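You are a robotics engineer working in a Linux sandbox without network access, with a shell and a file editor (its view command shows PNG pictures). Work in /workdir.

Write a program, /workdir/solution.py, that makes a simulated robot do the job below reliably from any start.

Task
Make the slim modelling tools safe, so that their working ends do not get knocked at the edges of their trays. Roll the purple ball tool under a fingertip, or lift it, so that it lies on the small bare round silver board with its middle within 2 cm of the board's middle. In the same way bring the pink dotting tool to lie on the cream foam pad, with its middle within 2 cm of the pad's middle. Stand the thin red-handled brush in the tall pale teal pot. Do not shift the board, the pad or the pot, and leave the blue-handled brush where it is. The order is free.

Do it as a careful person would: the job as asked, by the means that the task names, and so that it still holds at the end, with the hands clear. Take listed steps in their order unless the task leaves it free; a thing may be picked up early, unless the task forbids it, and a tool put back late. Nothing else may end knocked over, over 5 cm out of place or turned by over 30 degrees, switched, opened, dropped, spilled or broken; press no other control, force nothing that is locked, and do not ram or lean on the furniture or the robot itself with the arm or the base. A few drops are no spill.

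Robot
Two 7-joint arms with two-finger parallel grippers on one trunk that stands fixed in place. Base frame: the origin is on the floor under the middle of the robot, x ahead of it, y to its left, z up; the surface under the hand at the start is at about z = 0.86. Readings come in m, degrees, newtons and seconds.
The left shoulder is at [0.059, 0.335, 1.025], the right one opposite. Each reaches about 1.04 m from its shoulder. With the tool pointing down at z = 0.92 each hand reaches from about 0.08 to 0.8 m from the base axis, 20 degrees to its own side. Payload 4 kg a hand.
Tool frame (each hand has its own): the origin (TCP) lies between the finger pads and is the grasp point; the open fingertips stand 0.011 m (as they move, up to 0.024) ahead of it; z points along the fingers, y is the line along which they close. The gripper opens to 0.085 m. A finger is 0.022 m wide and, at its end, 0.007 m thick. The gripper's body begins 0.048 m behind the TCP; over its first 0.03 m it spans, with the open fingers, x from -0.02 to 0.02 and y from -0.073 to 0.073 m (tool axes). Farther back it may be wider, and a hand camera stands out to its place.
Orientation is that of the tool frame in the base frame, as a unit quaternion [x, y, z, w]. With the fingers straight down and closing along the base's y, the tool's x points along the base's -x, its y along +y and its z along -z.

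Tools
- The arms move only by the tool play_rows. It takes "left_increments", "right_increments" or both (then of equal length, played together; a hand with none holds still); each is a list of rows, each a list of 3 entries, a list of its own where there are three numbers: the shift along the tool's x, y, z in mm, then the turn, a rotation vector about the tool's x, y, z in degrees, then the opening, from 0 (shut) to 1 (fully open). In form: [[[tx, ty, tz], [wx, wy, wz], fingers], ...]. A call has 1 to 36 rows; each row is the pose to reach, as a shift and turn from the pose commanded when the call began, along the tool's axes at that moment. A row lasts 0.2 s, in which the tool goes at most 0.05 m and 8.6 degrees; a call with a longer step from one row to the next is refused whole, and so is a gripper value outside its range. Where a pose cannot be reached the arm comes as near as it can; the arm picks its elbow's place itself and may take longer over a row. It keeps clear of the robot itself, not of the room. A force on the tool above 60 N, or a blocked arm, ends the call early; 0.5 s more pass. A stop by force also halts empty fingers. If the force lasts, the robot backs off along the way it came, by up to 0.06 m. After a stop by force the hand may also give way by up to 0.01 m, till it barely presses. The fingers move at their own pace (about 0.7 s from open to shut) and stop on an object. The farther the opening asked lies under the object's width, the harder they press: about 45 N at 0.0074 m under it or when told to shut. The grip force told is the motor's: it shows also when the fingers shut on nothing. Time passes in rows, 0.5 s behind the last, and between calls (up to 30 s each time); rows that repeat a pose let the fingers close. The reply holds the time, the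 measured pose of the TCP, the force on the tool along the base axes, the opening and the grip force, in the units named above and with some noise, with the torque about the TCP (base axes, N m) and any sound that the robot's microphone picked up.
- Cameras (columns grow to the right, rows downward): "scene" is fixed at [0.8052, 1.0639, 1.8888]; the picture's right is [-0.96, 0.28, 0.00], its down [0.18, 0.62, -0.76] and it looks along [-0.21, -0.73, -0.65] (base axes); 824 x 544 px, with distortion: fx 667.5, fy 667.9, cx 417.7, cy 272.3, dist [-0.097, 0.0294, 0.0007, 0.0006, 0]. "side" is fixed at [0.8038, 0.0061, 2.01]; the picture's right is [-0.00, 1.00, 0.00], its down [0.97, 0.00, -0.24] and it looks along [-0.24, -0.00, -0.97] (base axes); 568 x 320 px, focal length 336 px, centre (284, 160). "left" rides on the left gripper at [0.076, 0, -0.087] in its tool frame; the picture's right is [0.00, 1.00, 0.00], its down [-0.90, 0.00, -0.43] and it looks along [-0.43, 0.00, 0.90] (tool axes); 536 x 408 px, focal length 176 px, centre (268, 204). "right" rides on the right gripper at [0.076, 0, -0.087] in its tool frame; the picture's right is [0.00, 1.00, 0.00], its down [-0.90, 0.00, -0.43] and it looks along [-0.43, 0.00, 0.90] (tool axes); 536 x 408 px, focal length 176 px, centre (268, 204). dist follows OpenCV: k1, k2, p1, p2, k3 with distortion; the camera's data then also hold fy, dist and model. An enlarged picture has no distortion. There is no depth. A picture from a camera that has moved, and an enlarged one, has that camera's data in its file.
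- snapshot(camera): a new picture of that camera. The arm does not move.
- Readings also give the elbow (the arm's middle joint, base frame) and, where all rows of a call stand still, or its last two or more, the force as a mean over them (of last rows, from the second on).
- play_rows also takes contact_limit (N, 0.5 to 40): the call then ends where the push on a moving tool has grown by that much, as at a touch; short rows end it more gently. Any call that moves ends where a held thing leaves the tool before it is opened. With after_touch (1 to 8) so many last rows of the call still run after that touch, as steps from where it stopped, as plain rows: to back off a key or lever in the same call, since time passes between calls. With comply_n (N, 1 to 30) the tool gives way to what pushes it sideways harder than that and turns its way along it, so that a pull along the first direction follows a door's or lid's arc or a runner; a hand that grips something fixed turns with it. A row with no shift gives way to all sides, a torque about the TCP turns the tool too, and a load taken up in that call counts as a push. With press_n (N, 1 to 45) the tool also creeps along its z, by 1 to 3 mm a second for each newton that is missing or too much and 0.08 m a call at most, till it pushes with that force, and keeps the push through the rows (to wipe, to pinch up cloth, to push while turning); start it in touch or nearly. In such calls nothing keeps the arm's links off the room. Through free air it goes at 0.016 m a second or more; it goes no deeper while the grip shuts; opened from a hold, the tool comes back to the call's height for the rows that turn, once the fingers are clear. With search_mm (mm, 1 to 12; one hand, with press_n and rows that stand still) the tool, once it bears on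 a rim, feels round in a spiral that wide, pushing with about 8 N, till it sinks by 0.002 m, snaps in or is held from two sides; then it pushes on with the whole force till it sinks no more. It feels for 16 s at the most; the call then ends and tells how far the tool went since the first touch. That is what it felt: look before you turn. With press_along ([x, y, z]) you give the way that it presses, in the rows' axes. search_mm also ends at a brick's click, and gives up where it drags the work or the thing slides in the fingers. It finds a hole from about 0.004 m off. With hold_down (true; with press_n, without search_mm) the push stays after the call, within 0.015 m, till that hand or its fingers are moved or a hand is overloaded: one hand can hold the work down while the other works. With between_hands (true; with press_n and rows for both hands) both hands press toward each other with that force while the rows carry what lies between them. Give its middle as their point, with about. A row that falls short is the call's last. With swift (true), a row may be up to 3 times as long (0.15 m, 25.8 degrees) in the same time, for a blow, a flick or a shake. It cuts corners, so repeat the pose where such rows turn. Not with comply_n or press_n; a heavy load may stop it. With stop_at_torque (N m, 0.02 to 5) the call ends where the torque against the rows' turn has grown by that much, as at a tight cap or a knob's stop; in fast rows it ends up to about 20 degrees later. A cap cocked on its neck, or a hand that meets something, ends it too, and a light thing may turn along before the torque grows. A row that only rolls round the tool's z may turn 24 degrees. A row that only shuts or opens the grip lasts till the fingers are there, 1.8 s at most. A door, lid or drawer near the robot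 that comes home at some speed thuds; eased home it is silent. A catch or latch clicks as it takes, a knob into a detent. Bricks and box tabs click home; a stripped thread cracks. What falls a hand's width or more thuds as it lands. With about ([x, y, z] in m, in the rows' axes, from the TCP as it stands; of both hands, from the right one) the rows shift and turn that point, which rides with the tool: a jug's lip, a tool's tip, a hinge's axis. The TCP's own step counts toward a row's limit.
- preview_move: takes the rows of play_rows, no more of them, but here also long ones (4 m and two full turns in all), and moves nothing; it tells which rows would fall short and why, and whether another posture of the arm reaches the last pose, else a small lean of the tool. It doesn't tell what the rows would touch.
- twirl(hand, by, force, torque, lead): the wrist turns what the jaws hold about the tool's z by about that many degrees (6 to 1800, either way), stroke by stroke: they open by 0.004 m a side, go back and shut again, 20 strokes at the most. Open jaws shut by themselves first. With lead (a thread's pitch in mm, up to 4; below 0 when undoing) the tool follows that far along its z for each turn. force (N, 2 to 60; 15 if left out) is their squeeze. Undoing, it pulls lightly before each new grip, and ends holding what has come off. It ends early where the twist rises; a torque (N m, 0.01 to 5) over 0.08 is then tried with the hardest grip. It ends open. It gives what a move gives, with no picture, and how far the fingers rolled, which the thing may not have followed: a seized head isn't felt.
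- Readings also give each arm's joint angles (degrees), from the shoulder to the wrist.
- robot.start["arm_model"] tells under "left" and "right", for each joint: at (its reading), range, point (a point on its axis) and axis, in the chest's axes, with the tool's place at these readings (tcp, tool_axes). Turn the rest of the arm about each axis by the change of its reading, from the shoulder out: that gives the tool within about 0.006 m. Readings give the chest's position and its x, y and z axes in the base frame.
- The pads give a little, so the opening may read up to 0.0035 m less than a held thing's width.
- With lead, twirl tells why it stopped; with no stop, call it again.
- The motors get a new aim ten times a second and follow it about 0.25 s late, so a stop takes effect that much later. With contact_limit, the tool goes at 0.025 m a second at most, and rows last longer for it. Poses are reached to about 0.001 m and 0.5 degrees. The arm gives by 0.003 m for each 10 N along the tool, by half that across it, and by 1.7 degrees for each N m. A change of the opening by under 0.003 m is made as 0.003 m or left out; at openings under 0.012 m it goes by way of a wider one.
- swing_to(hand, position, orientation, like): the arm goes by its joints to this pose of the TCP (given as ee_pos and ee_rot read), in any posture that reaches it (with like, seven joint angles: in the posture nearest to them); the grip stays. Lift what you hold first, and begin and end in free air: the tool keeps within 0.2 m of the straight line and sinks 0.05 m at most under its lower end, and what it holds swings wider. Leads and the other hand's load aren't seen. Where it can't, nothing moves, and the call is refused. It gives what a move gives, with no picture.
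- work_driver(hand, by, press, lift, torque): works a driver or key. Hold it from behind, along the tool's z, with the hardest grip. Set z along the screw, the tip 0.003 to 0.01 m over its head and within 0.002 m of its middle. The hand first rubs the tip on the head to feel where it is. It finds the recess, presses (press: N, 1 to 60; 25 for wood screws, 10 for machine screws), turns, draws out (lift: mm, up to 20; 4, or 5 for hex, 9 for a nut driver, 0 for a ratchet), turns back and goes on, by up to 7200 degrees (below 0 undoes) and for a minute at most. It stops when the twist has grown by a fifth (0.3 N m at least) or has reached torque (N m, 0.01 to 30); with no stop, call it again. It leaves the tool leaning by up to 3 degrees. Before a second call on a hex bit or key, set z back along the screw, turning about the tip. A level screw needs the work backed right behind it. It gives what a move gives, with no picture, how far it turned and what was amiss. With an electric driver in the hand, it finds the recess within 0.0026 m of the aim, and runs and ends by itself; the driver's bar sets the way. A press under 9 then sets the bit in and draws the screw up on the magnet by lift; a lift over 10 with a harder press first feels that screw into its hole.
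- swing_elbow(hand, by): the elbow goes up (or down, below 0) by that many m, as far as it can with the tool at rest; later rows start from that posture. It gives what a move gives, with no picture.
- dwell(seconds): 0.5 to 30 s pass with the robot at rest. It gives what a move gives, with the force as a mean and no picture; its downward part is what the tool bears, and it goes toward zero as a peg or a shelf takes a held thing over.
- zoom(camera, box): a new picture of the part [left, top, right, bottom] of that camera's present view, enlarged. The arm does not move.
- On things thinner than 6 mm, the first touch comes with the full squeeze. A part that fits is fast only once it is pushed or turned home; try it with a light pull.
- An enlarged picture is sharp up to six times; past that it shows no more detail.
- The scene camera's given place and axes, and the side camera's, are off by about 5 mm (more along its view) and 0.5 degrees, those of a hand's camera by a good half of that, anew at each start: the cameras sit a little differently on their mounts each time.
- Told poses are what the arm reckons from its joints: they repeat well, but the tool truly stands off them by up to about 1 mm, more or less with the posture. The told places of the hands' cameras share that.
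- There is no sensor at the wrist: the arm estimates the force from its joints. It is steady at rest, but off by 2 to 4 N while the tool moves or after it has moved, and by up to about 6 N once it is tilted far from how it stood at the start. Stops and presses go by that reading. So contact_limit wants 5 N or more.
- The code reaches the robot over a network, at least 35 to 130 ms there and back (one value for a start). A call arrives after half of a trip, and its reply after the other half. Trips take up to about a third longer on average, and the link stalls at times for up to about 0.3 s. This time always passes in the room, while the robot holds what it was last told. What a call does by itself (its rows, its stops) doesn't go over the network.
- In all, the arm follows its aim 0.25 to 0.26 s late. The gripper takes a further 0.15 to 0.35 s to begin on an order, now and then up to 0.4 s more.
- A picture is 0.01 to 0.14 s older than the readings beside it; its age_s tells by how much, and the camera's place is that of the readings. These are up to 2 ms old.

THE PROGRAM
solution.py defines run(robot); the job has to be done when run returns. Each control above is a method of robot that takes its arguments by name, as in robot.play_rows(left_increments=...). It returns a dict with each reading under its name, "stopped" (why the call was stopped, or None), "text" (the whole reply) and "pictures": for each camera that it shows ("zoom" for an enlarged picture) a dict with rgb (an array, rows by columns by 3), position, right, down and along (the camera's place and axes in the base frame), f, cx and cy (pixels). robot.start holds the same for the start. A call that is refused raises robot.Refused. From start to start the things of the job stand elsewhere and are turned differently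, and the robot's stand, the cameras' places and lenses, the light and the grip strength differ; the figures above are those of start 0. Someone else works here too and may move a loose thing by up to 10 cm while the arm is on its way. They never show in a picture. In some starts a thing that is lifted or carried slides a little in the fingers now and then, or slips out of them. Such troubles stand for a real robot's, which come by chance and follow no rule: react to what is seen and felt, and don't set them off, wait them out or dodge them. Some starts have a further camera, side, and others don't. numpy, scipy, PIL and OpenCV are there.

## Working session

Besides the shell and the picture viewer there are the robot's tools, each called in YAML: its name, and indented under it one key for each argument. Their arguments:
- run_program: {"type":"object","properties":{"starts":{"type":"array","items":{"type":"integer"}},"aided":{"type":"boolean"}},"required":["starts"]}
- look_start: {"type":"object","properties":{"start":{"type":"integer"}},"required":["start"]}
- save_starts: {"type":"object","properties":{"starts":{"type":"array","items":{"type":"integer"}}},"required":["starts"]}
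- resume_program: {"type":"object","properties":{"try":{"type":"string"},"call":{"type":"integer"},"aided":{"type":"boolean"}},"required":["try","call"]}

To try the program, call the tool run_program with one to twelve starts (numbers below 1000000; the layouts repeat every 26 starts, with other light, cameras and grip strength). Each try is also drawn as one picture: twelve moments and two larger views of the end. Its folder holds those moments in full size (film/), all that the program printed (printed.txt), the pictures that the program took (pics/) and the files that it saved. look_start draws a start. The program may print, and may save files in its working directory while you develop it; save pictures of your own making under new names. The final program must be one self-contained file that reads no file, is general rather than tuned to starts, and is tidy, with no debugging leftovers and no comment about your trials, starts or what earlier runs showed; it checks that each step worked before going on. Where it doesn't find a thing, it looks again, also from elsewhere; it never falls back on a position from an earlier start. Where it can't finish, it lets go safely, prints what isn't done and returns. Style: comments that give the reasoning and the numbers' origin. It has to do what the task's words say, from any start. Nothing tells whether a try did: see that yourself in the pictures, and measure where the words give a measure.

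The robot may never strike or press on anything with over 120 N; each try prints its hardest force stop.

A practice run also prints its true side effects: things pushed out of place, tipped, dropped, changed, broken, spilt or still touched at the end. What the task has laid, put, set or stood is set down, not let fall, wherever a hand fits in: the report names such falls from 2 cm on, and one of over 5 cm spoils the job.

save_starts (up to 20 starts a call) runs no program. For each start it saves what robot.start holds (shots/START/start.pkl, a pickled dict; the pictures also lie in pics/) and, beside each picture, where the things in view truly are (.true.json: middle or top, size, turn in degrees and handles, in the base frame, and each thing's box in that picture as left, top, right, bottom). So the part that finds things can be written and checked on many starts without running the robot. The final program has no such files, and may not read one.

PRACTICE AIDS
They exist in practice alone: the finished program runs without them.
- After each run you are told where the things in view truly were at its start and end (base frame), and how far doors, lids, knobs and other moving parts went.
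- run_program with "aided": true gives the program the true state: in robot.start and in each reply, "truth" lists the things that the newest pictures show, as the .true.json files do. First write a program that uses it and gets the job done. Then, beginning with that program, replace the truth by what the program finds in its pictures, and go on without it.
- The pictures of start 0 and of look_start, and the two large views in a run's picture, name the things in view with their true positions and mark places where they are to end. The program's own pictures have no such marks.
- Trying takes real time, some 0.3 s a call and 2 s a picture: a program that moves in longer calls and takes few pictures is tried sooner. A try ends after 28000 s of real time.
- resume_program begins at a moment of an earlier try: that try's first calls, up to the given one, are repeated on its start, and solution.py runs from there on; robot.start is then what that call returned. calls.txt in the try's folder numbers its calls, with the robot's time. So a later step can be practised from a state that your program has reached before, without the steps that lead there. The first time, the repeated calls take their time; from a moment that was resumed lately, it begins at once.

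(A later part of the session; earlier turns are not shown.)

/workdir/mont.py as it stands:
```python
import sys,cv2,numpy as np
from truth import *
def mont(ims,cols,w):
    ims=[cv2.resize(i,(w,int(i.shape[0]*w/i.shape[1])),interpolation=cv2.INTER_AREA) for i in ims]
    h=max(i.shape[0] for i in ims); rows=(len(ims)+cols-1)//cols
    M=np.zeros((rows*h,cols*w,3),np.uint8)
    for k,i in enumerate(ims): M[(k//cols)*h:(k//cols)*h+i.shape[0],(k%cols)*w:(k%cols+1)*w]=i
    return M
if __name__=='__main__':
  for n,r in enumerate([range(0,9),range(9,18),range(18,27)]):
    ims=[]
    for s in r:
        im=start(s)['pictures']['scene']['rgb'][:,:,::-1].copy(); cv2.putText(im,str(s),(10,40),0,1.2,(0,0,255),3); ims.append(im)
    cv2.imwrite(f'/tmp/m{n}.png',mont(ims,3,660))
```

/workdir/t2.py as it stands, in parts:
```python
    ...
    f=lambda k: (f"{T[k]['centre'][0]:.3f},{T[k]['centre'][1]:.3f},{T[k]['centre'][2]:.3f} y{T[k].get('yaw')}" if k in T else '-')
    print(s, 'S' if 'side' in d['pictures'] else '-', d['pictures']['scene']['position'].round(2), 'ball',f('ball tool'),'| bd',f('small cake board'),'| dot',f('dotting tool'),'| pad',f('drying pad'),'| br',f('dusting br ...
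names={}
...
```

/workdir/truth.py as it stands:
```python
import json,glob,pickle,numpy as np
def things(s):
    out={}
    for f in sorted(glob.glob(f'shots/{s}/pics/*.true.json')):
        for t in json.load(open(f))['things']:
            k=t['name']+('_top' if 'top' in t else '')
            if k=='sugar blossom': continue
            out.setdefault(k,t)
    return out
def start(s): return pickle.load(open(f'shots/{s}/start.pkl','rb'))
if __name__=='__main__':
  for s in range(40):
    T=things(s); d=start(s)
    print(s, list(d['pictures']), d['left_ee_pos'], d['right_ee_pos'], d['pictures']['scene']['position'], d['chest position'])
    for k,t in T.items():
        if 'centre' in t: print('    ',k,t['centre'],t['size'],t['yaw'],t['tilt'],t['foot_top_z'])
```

View /tmp/a.png

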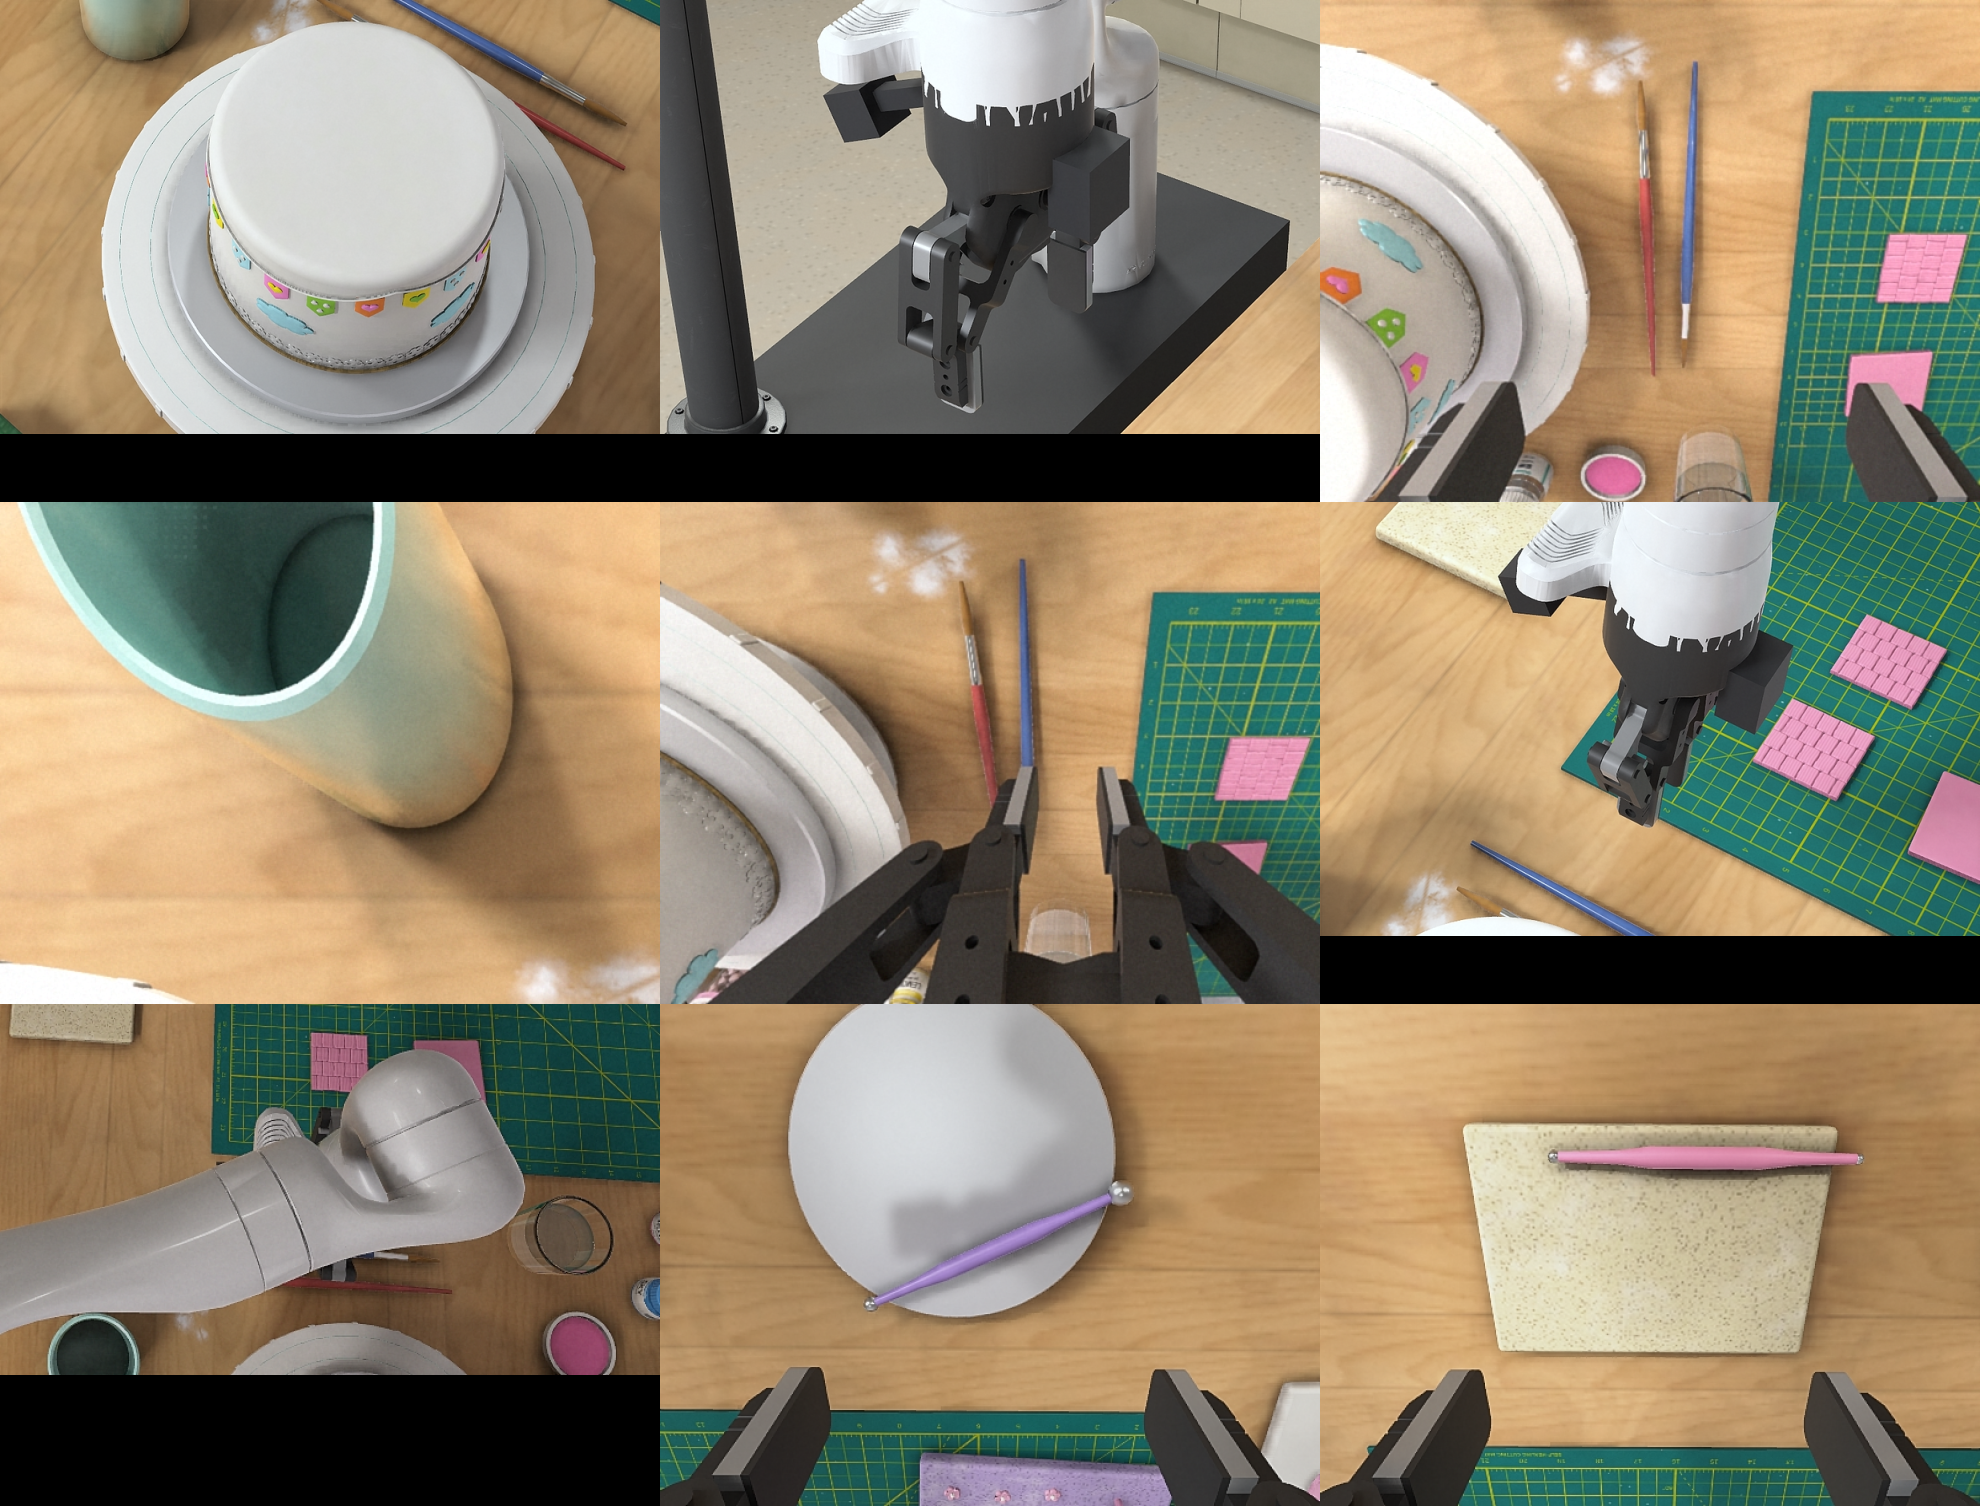

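```bash
cd /workdir; cat > geo.py <<'E'
import numpy as np, cv2, json
def project(pic,P):
    d=np.asarray(P,float)-pic['position']; z=d@pic['along']
    x,y=d@pic['right']/z,d@pic['down']/z
    if 'dist' in pic:
        k1,k2,p1,p2,k3=pic['dist']; r=x*x+y*y; k=1+k1*r+k2*r*r
        x,y=x*k+2*p1*x*y+p2*(r+2*x*x),y*k+p1*(r+2*y*y)+2*p2*x*y
    return np.stack([pic['f']*x+pic['cx'],pic.get('fy',pic['f'])*y+pic['cy']],-1)
def plane(pic,o,eu,ev,ur,vr,res,grid=None):
    u=np.arange(ur[0],ur[1],res); v=np.arange(vr[0],vr[1],res)
    U,V=np.meshgrid(u,v); P=np.array(o)+U[...,None]*np.array(eu)+V[...,None]*np.array(ev)
    uv=project(pic,P).astype(np.float32)-0.5
    im=cv2.remap(pic['rgb'],uv[...,0],uv[...,1],cv2.INTER_LINEAR)[:,:,::-1].copy()
    if grid:
        ov=im.copy()
        for a in np.arange(np.ceil(ur[0]/grid),ur[1]/grid):
            c=int((a*grid-ur[0])/res); cv2.line(ov,(c,0),(c,im.shape[0]),(0,0,255) if a%5==0 else (255,0,0),1)
            if a%2==0: cv2.putText(im,str(int(round(a*grid*1000))),(c+2,12),0,.45,(0,0,0),2);cv2.putText(ov,str(int(round(a*grid*1000))),(c+2,12),0,.45,(0,255,255),1)
        for a in np.arange(np.ceil(vr[0]/grid),vr[1]/grid):
            c=int((a*grid-vr[0])/res); cv2.line(ov,(0,c),(im.shape[1],c),(0,0,255) if a%5==0 else (255,0,0),1)
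            if a%2==0: cv2.putText(im,str(int(round(a*grid*1000))),(2,c-2),0,.45,(0,0,0),2);cv2.putText(ov,str(int(round(a*grid*1000))),(2,c-2),0,.45,(0,255,255),1)
        im=cv2.addWeighted(im,.55,ov,.45,0)
    return im
def load(path):
    p=json.load(open(path.replace('.png','.json')))
    p={k:(np.array(v) if isinstance(v,list) else v) for k,v in p.items()}
    p['rgb']=cv2.imread(path)[:,:,::-1].copy(); return p
E
python3 - <<'E'
import pickle,cv2,numpy as np
from geo import *
Z=[pickle.load(open(f'runs/003_start1/z{i}.pkl','rb')) for i in range(9)]
a=plane(Z[2],[0.696,-0.365,0.865],[1,0,0],[0,-1,0],(-.13,.13),(-.045,.03),.00016,.01)
c=np.array([np.cos(np.radians(-64)),np.sin(np.radians(-64)),0])
b=plane(Z[7],[0.476,0.209,0.877],c,[c[1],-c[0],0],(-.13,.13),(-.02,.02),.00016,.01)
d=plane(Z[8],[0.403,-0.045,0.877],[0,-1,0],[-1,0,0],(-.13,.13),(-.02,.02),.00016,.01)
e=plane(Z[0],[0.705,-0.535,0.932],[1,0,0],[0,-1,0],(-.16,.16),(-.16,.16),.0004,.01)
f=plane(Z[3],[0.489,-0.441,0.955],[1,0,0],[0,-1,0],(-.05,.05),(-.05,.05),.000125,.01)
top=np.vstack([a,b,d]); bot=np.zeros((800,top.shape[1],3),np.uint8); bot[:,:800]=e[:800,:800]; bot[:,810:1610]=f[:800,:800]
cv2.imwrite('/tmp/a.png',np.vstack([top,bot]))
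E
cat > solution.py <<'E'
import numpy as np, time, pickle, cv2
from scipy.spatial.transform import Rotation as Rot
def project(pic,P):
    d=np.asarray(P,float)-pic['position']; z=d@pic['along']
    x,y=d@pic['right']/z,d@pic['down']/z
    if 'dist' in pic:
        k1,k2,p1,p2,k3=pic['dist']; r=x*x+y*y; k=1+k1*r+k2*r*r
        x,y=x*k,y*k
    return pic['f']*x+pic['cx'],pic.get('fy',pic['f'])*y+pic['cy']
def run(robot):
    st={'r':robot.start}
    def rows(hand,p,R,g):
        r=st['r']; p0=np.array(r[hand+'_ee_pos']); R0=Rot.from_quat(r[hand+'_ee_rot'])
        d=R0.inv().apply(np.array(p)-p0)*1000; w=(R0.inv()*R).as_rotvec(degrees=True)
        n=int(max(np.linalg.norm(d)/35,np.linalg.norm(w)/7))+1
        return [[list(d*k/n),list(w*k/n),g] for k in list(range(1,n+1))+[n]*4]
    def go(hand,p,R,g,**kw):
        st['r']=robot.play_rows(**{hand+'_increments':rows(hand,p,R,g)},**kw)
        print(st['r']['text'])
    n=[0]
    def zoom(cam,P,half):
        pic=robot.start['pictures'][cam]
        u,v=project(pic,P); H,W=pic['rgb'].shape[:2]
        box=[int(max(0,u-half)),int(max(0,v-half*.75)),int(min(W,u+half)),int(min(H,v+half*.75))]
        r=robot.zoom(camera=cam,box=box); z=r['pictures']['zoom']
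        pickle.dump((z,st['r']['right_ee_pos'],st['r']['right_ee_rot']),open(f'z{n[0]}.pkl','wb')); n[0]+=1
    cam=robot.start['pictures']['scene']['position']
    p=np.array([0.45,-0.25,1.05]); v=p-cam; v/=np.linalg.norm(v)
    # tool y along the view, then tool x along the view
    z=np.array([0,0,-1.]); z-=v*(z@v); z/=np.linalg.norm(z)
    R1=Rot.from_matrix(np.stack([np.cross(v,z),v,z],1))
    go('right',p,R1,0.25); zoom('scene',p-R1.apply([0,0,0.08]),110)
    R2=R1*Rot.from_rotvec([0,0,90],degrees=True)
    go('right',p,R2,0.25); zoom('scene',p-R2.apply([0,0,0.08]),110)
    go('right',p,R2,0.1); zoom('scene',p-R2.apply([0,0,0.08]),110)
E
```

```text
(no output)
```

View /tmp/a.png

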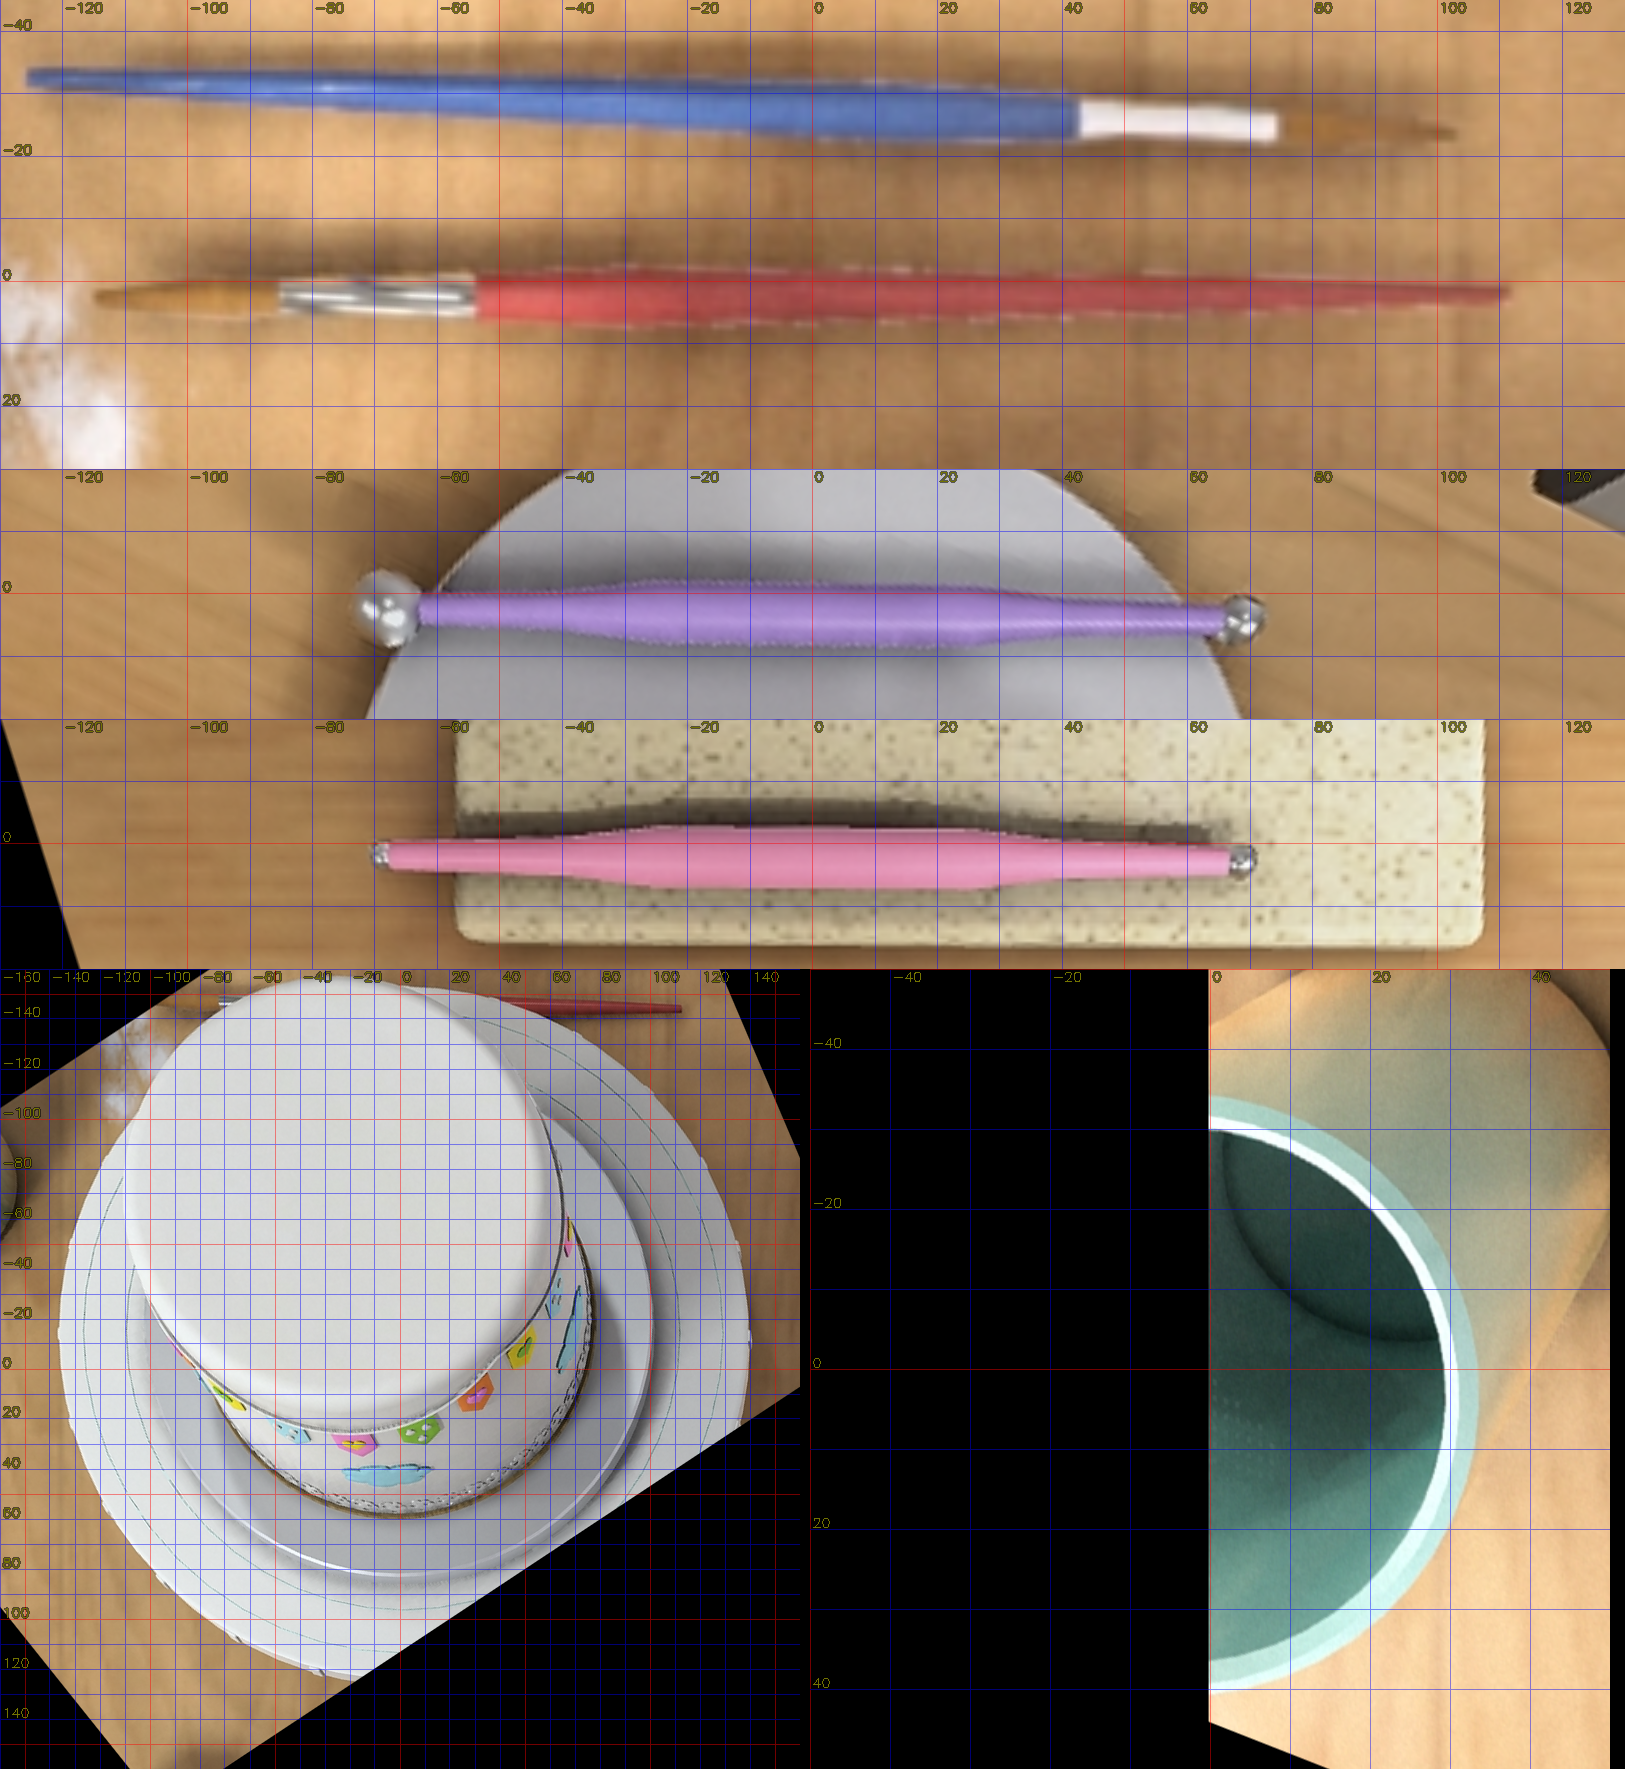

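run_program:
  starts: [1]
  aided: true

```text
start 1: the program ran to its end; ended at 9 s after 6 calls; force stops 0; side effects: none; picture: runs/004_start1/film.png
truly, at the start (base frame, m): ball tool middle [0.476, 0.209, 0.877], turned -64.0 degrees; small cake board middle [0.44, 0.191, 0.866], turned -64.0 degrees; dotting tool middle [0.403, -0.045, 0.877], turned -90.0 degrees; cream drying pad top [0.45, -0.07, 0.872], turned -90.0 degrees; dusting brush middle [0.696, -0.365, 0.865], turned -180.0 degrees; brush pot top [0.489, -0.441, 0.868], turned -39.0 degrees; drying pad middle [0.45, -0.07, 0.866], turned -90.0 degrees; sugar bird middle [0.707, 0.193, 0.877], turned -82.0 degrees; drying pad middle [0.685, 0.245, 0.869], turned -94.0 degrees; sugar roof panel middle [0.72, -0.07, 0.865], turned -90.0 degrees; sugar disc middle [0.71, 0.247, 0.876], turned -90.0 degrees; brush pot middle [0.489, -0.441, 0.908], turned -39.0 degrees; sugar birdhouse middle [0.83, 0.05, 0.908], turned -88.0 degrees; sugar heart middle [0.712, 0.3, 0.876], turned -102.0 degrees; cutting mat middle [0.817, 0.05, 0.861], turned -90.0 degrees; sugar roof panel middle [0.71, -0.16, 0.865], turned -90.0 degrees
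truly, at the end (base frame, m): ball tool middle [0.476, 0.209, 0.877], turned -64.0 degrees; small cake board middle [0.44, 0.191, 0.866], turned -64.0 degrees; dotting tool middle [0.403, -0.045, 0.877], turned -90.0 degrees; cream drying pad top [0.45, -0.07, 0.872], turned -90.0 degrees; dusting brush middle [0.696, -0.365, 0.865], turned -180.0 degrees; brush pot top [0.489, -0.441, 0.868], turned -39.0 degrees; brush pot middle [0.489, -0.441, 0.908], turned -39.0 degrees; drying pad middle [0.45, -0.07, 0.866], turned -90.0 degrees; sugar bird middle [0.707, 0.193, 0.877], turned -82.0 degrees; glue brush middle [0.685, -0.335, 0.865], turned -2.0 degrees; drying pad middle [0.685, 0.245, 0.869], turned -94.0 degrees; sugar roof panel middle [0.71, -0.16, 0.865], turned -90.0 degrees; sugar roof panel middle [0.72, -0.07, 0.865], turned -90.0 degrees; sugar disc middle [0.71, 0.247, 0.876], turned -90.0 degrees; sugar birdhouse middle [0.83, 0.05, 0.908], turned -88.0 degrees; sugar heart middle [0.712, 0.3, 0.876], turned -102.0 degrees
s: [0.5388, 0.072, 1.1057]
left_ee_rot: [0.0, 1.0, 0.0, -0.001]
left_wrist_force: [0.2, 0.3, 1.0]
left_mean force: [-0.02, 0.47, 0.87]
left_moment: [-0.09, 0.04, 0.01]
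left_width: 0.0852
left_finger_force: 0.1
left_joint angles: [20.8, 34.7, -17.4, 48.7, 9.9, 97.8, 146.1]
left_elbow: [0.2851, 0.2509, 1.3721]
right_ee_pos: [0.4502, -0.2498, 1.0502]
right_ee_rot: [-0.264, 0.891, -0.354, 0.104]
right_wrist_force: [-1.8, -1.1, 1.3]
right_mean force: [-1.36, -1.33, 0.88]
right_moment: [0.28, -0.35, 0.38]
right_width: 0.0213
right_finger_force: 0.1
right_joint angles: [-2.8, 28.0, -65.7, 104.0, 60.1, 96.1, 135.6]
right_elbow: [0.2521, -0.349, 1.3989]
right joints allow a turn about the tool's z of: [320.0, -50.0]
chest position: [-0.0, 0.0002, 1.0247]
chest axes: [[1.0, 0.0, 0.0], [0.0, 1.0, 0.0], [0.0, 0.0, 1.0]]
time_s: 7.1
left_ee_pos: [0.5388, 0.072, 1.1057]
left_ee_rot: [0.0, 1.0, 0.0, -0.001]
left_wrist_force: [-0.3, 0.8, 1.2]
left_mean force: [-0.13, 0.9, 1.23]
left_moment: [-0.18, -0.03, -0.02]
left_width: 0.0852
left_finger_force: 0.2
left_joint angles: [20.8, 34.7, -17.4, 48.7, 9.9, 97.8, 146.1]
left_elbow: [0.2851, 0.2509, 1.3721]
right_ee_pos: [0.4498, -0.2503, 1.0499]
right_ee_rot: [0.445, 0.815, -0.177, 0.327]
right_wrist_force: [-2.6, -0.3, 0.3]
right_mean force: [-2.68, -0.34, 0.08]
right_moment: [-0.11, -0.29, 0.4]
right_width: 0.0213
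right_finger_force: 0.1
right_joint angles: [5.7, 21.6, -50.1, 104.5, 55.4, 88.1, 50.3]
right_elbow: [0.211, -0.323, 1.418]
right joints allow a turn about the tool's z of: [230.0, -140.0]
chest position: [-0.0, 0.0002, 1.0247]
chest axes: [[1.0, 0.0, 0.0], [0.0, 1.0, 0.0], [0.0, 0.0, 1.0]]
time_s: 8.8
left_ee_pos: [0.5389, 0.072, 1.1057]
left_ee_rot: [0.0, 1.0, 0.0, -0.001]
left_wrist_force: [-0.1, 0.9, 1.3]
left_mean force: [-0.15, 0.88, 1.25]
left_moment: [-0.19, 0.01, -0.02]
left_width: 0.0852
left_finger_force: 0.0
left_joint angles: [20.8, 34.7, -17.4, 48.7, 9.9, 97.8, 146.1]
left_elbow: [0.2851, 0.2509, 1.3721]
right_ee_pos: [0.4499, -0.2503, 1.0499]
right_ee_rot: [0.445, 0.815, -0.177, 0.327]
right_wrist_force: [-2.5, -0.4, 0.2]
right_mean force: [-2.58, -0.36, 0.24]
right_moment: [-0.11, -0.29, 0.4]
right_width: 0.0087
right_finger_force: 0.0
right_joint angles: [5.7, 21.6, -50.1, 104.5, 55.4, 88.1, 50.3]
right_elbow: [0.211, -0.323, 1.418]
right joints allow a turn about the tool's z of: [230.0, -140.0]
chest position: [-0.0, 0.0002, 1.0247]
chest axes: [[1.0, 0.0, 0.0], [0.0, 1.0, 0.0], [0.0, 0.0, 1.0]]
```

```bash
cd /workdir; python3 - <<'E'
import pickle,cv2,numpy as np
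from geo import *
from scipy.spatial.transform import Rotation as Rot
ims=[]
for i in range(3):
    z,p,q=pickle.load(open(f'runs/004_start1/z{i}.pkl','rb')); R=Rot.from_quat(q).as_matrix()
    ims.append(plane(z,p,R[:,0 if i==0 else 1],R[:,2],(-.13,.13) if i==0 else (-.09,.09),(-.22,.05),.00033,.01))
cv2.imwrite('/tmp/a.png',np.hstack(ims))
E
```

```text
(no output)
```

View /tmp/a.png

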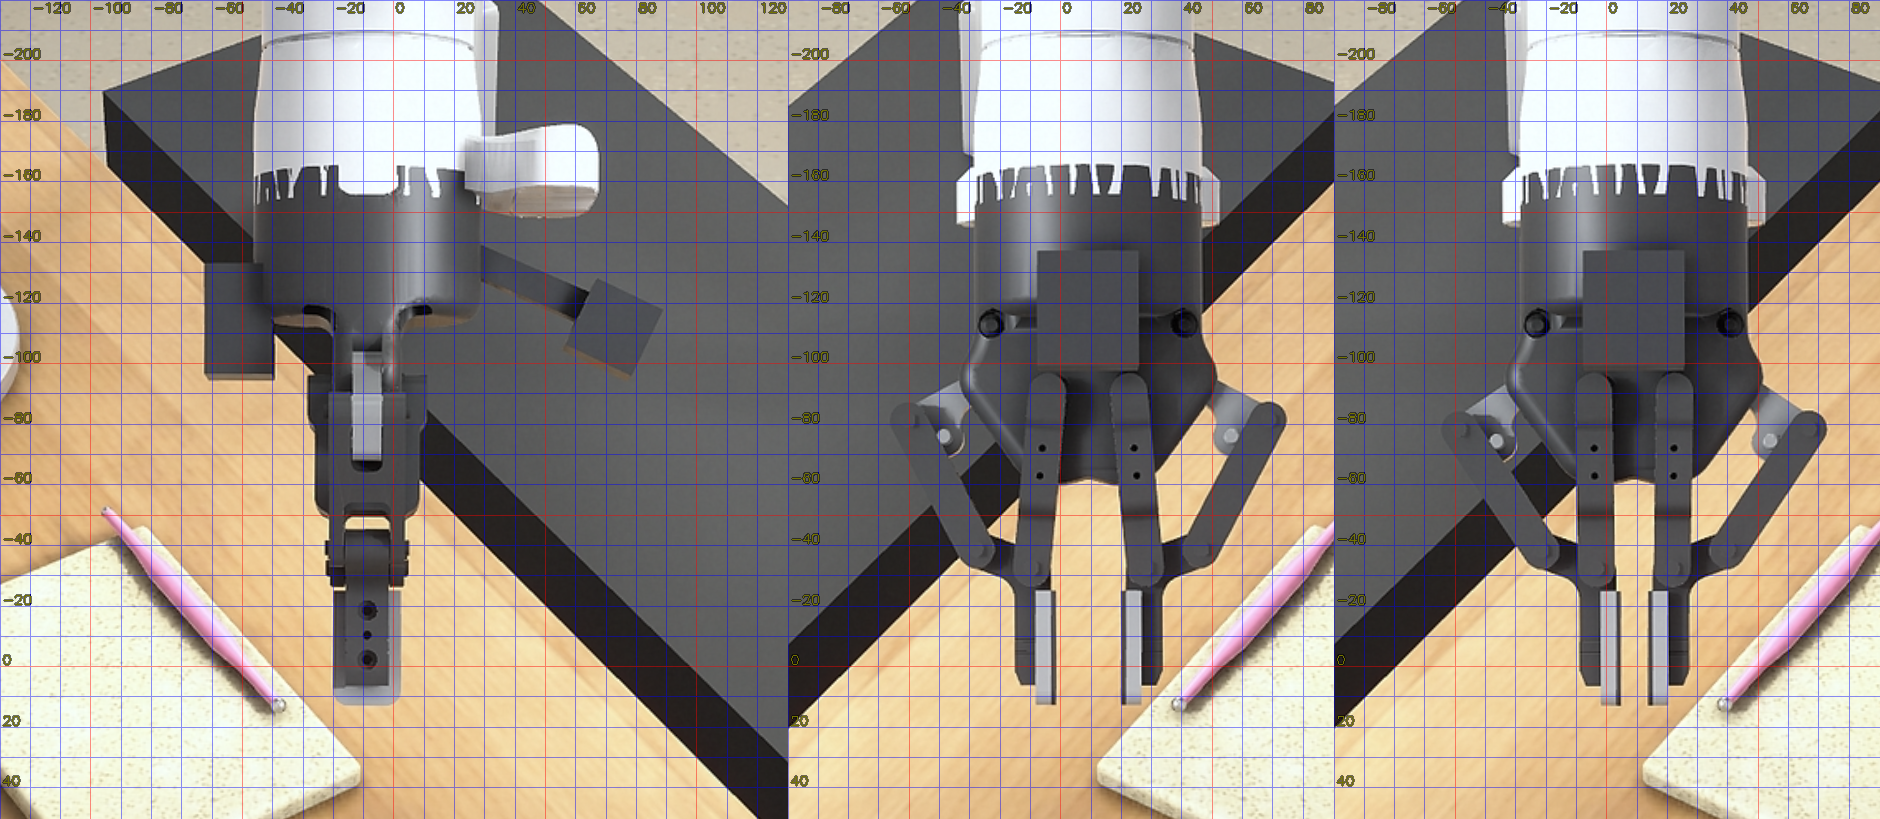

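```bash
cd /workdir; cat > m3.py <<'E'
from mont import *
ims=[]
for s in range(0,40,2):
    im=start(s)['pictures']['right' if s%4 else 'left']['rgb'][60:340,:,::-1].copy(); cv2.putText(im,str(s),(10,30),0,1,(0,0,255),2); ims.append(im)
cv2.imwrite(f'/tmp/a.png',mont(ims,4,490))
E
python3 m3.py
```

```text
(no output)
```

View /tmp/a.png

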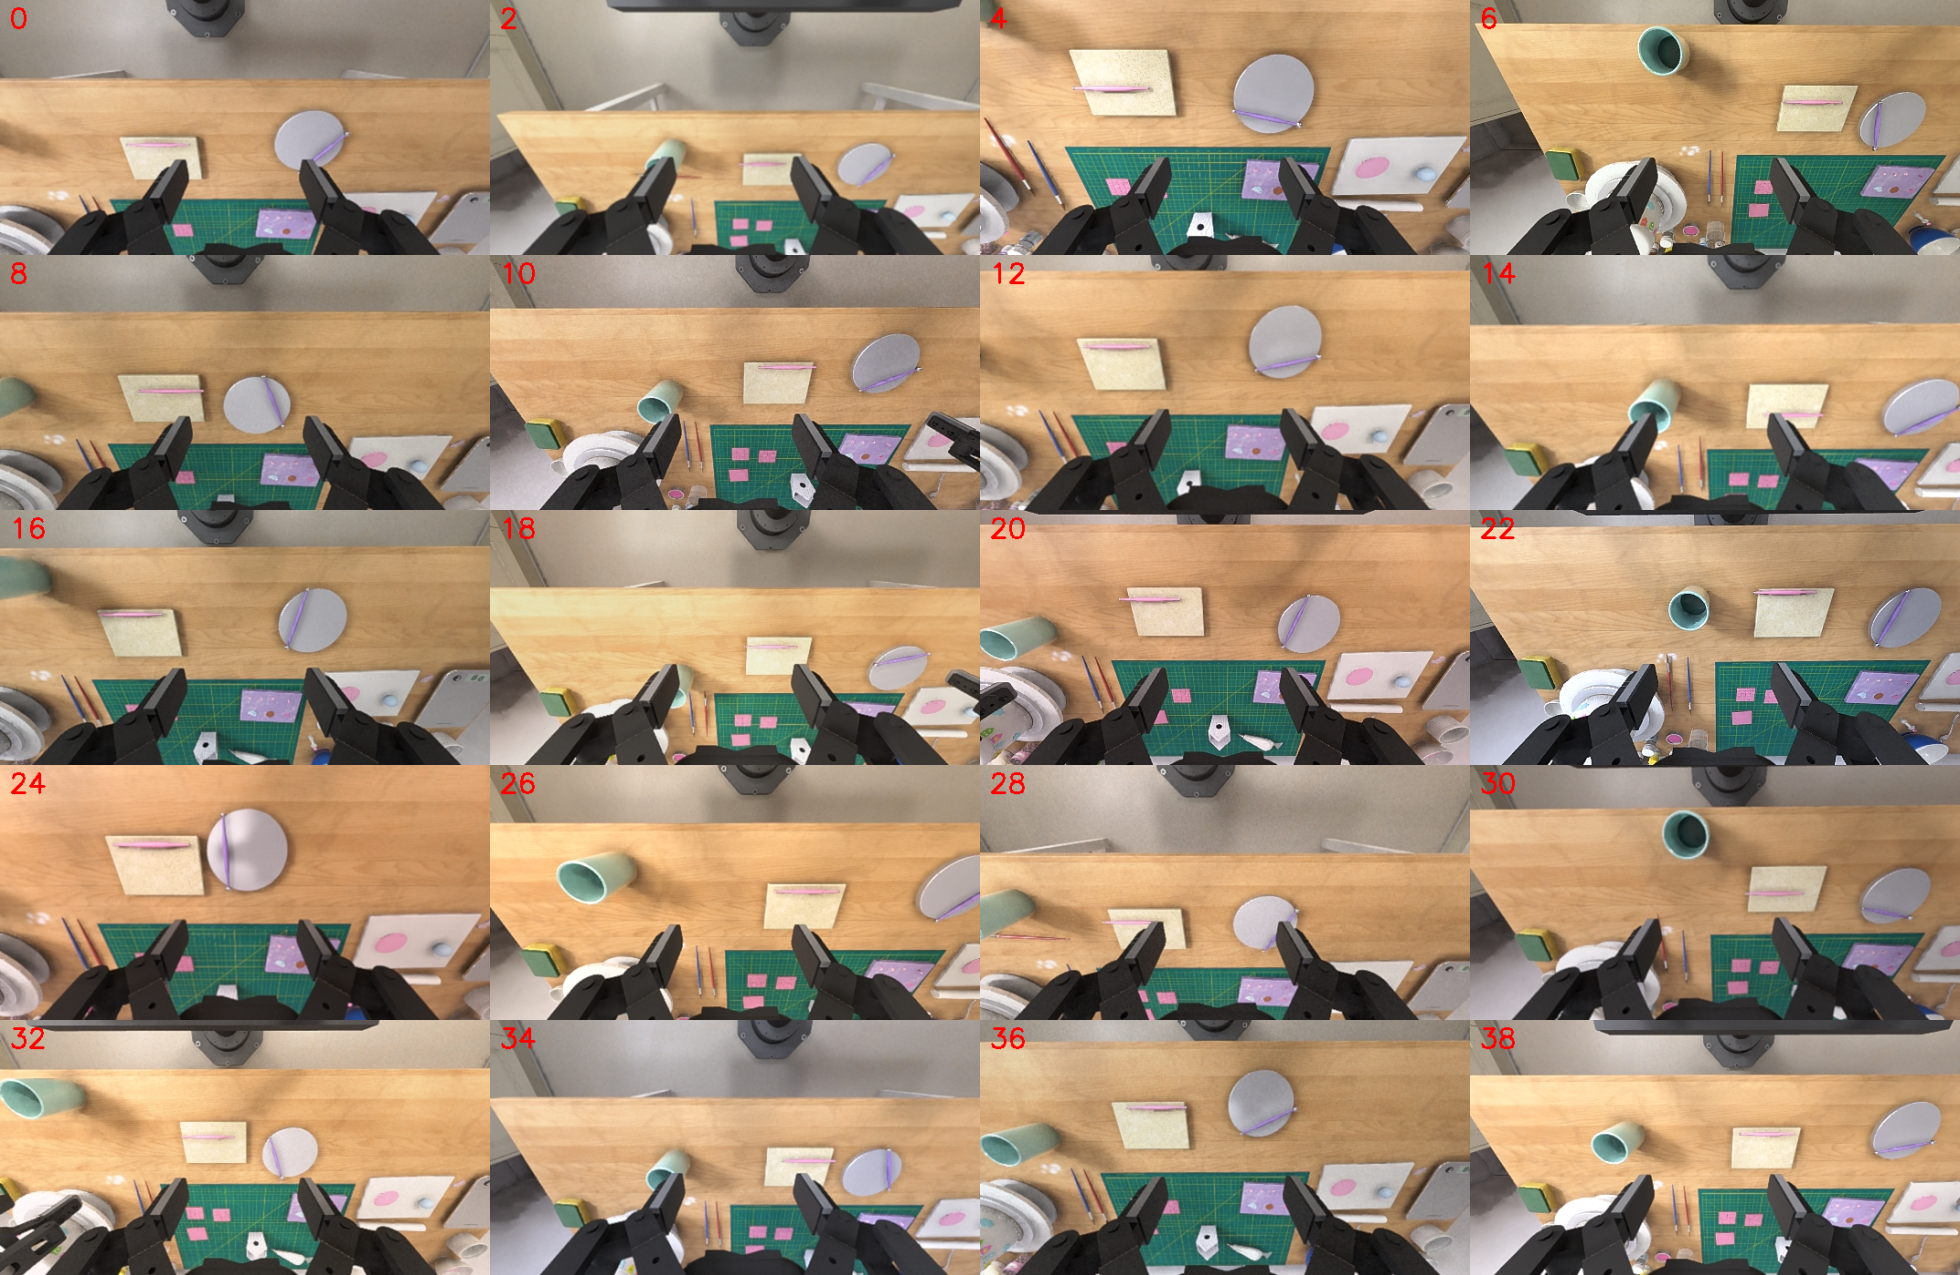

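```bash
cd /workdir; cat > col.py <<'E'
from truth import *
from geo import *
import pickle
def T2(s):
    out={}
    for f in sorted(glob.glob(f'shots/{s}/pics/*.true.json')):
        for t in json.load(open(f))['things']:
            if 'centre' in t and not (t['name']=='drying pad' and t['centre'][2]>0.867): out.setdefault(t['name'],t)
    return out
if __name__=='__main__':
  S={}
  for s in range(40):
    T=T2(s); d=start(s)
    for cam in ('left','right'):
        p=d['pictures'][cam]; im=p['rgb'].astype(float)
        def patch(P,r=3):
            u,v=project(p,P)
            if not(r<u<535-r and r<v<228): return None
            return im[int(v)-r:int(v)+r+1,int(u)-r:int(u)+r+1].reshape(-1,3)
        pad=np.array(T['drying pad']['centre']); bd=np.array(T['small cake board']['centre']); ball=np.array(T['ball tool']['centre'])
        w=patch(pad+[-.11,0,0],5)
        def add(k,x,f=None):
            if x is None: return
            c=np.median(x,0) if f is None else x[np.argsort(f(x))[-5:]].mean(0)
            S.setdefault(k,[]).append(np.r_[c,np.median(w,0) if w is not None else [np.nan]*3])
        add('wood',w); add('pad',patch(pad+[.035,0,.006],2)); add('board',patch(bd-(ball-bd)*.5,3))
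        add('ball',patch(ball),lambda x:x[:,2]-x[:,1]); add('dot',patch(T['dotting tool']['centre']),lambda x:x[:,2]+x[:,0]-2*x[:,1])
        add('red',patch(T['dusting brush']['centre']),lambda x:(x[:,2]+x[:,0]-2*x[:,1])/x.sum(1))
        add('pot',patch(np.array(T['brush pot']['centre'])+[0,0,.047],4))
        add('mat',patch(pad+[.18,0,0],3))
  import colorsys
  for k,v in S.items():
    v=np.array(v); c=v[:,:3]; hsv=np.array([colorsys.rgb_to_hsv(*x) for x in c]); h=hsv[:,0]*360; 
    if k in('red',): h=(h+180)%360-180
    q=lambda a:np.nanpercentile(a,[0,5,50,95,100]).round(2)
    print(k,len(v),'H',q(h),'S',q(hsv[:,1]),'V',q(hsv[:,2]),'\n    rg',q((c[:,0]-c[:,1])/c.sum(1)),'gb',q((c[:,1]-c[:,2])/c.sum(1)),'V/wood',q(c.sum(1)/v[:,3:].sum(1)))
  print([ (round(start(s)['left_joint angles'][6]),round(start(s)['right_joint angles'][6])) for s in range(40)])
  print(max(abs(abs(start(s)[h+'_ee_rot'][1])-1) for s in range(40) for h in('left','right')), min(start(s)[h+'_ee_pos'][2] for s in range(40) for h in('left','right')))
E
python3 col.py
```

```text
wood 80 H [27.52 29.18 32.18 37.06 72.  ] S [0.18 0.36 0.43 0.48 0.52] V [161.  189.9 222.  255.  255. ] 
    rg [-0.01  0.06  0.09  0.1   0.13] gb [0.06 0.08 0.1  0.11 0.12] V/wood [1. 1. 1. 1. 1.]
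board 65 H [  0.     0.   257.14 348.31 351.43] S [0.   0.01 0.04 0.1  0.36] V [138.  152.4 186.  235.8 255. ] 
    rg [-0.08 -0.01  0.01  0.02  0.03] gb [-0.07 -0.03 -0.01  0.    0.01] V/wood [0.87 0.9  1.03 1.16 1.21]
dot 72 H [262.34 309.4  326.44 334.8  338.45] S [0.13 0.17 0.26 0.32 0.34] V [178.6  224.59 248.6  255.   255.  ] 
    rg [0.04 0.06 0.1  0.13 0.14] gb [-0.1  -0.07 -0.06 -0.03 -0.03] V/wood [0.96 1.08 1.22 1.35 1.39]
ball 62 H [231.22 257.24 265.68 276.96 280.82] S [0.26 0.27 0.34 0.4  0.43] V [159.8  181.5  214.4  249.57 251.4 ] 
    rg [-0.03  0.04  0.06  0.07  0.09] gb [-0.18 -0.17 -0.14 -0.1  -0.1 ] V/wood [0.9  0.91 1.   1.14 1.17]
pot 33 H [141.82 153.37 168.   178.   185.45] S [0.15 0.22 0.32 0.42 0.47] V [ 38.   42.   89.  170.4 179. ] 
    rg [-0.19 -0.17 -0.12 -0.08 -0.05] gb [-0.01  0.01  0.02  0.05  0.05] V/wood [0.18 0.22 0.42 0.76 0.78]
pad 56 H [ 30.94  35.42  44.63  60.   180.  ] S [0.05 0.07 0.15 0.22 0.26] V [168.  211.5 236.  255.  255. ] 
    rg [-0.07  0.    0.02  0.03  0.05] gb [0.   0.02 0.04 0.06 0.06] V/wood [1.11 1.17 1.24 1.35 1.45]
mat 4 H [156.61 157.77 165.81 169.59 170.  ] S [0.48 0.5  0.62 0.63 0.63] V [109.  109.  111.5 120.8 122. ] 
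    rg [-0.29 -0.29 -0.27 -0.22 -0.21] gb [0.05 0.05 0.07 0.08 0.08] V/wood [0.47 0.47 0.49 0.54 0.55]
red 2 H [ 3.06  3.43  6.67  9.92 10.28] S [0.42 0.42 0.47 0.53 0.53] V [175.4  175.59 177.3  179.01 179.2 ] 
    rg [0.18 0.18 0.2  0.22 0.22] gb [0.01 0.01 0.03 0.04 0.05] V/wood [0.62 0.62 0.64 0.67 0.67]
[(156, 148), (146, 145), (-136, 146), (141, 142), (156, 143), (144, 144), (149, 142), (144, 137), (142, 158), (154, 143), (141, 133), (141, 150), (155, 145), (154, 144), (-133, 144), (150, 143), (149, 147), (137, 145), (142, 162), (148, 146), (140, 143), (141, 141), (-156, 143), (140, 150), (144, 148), (134, -145), (155, 142), (144, 151), (143, 141), (142, 151), (138, 141), (-138, 150), (144, 146), (144, 143), (137, 143), (151, 149), (142, 131), (132, 149), (156, 148), (148, 144)]
0.0 1.0806
```

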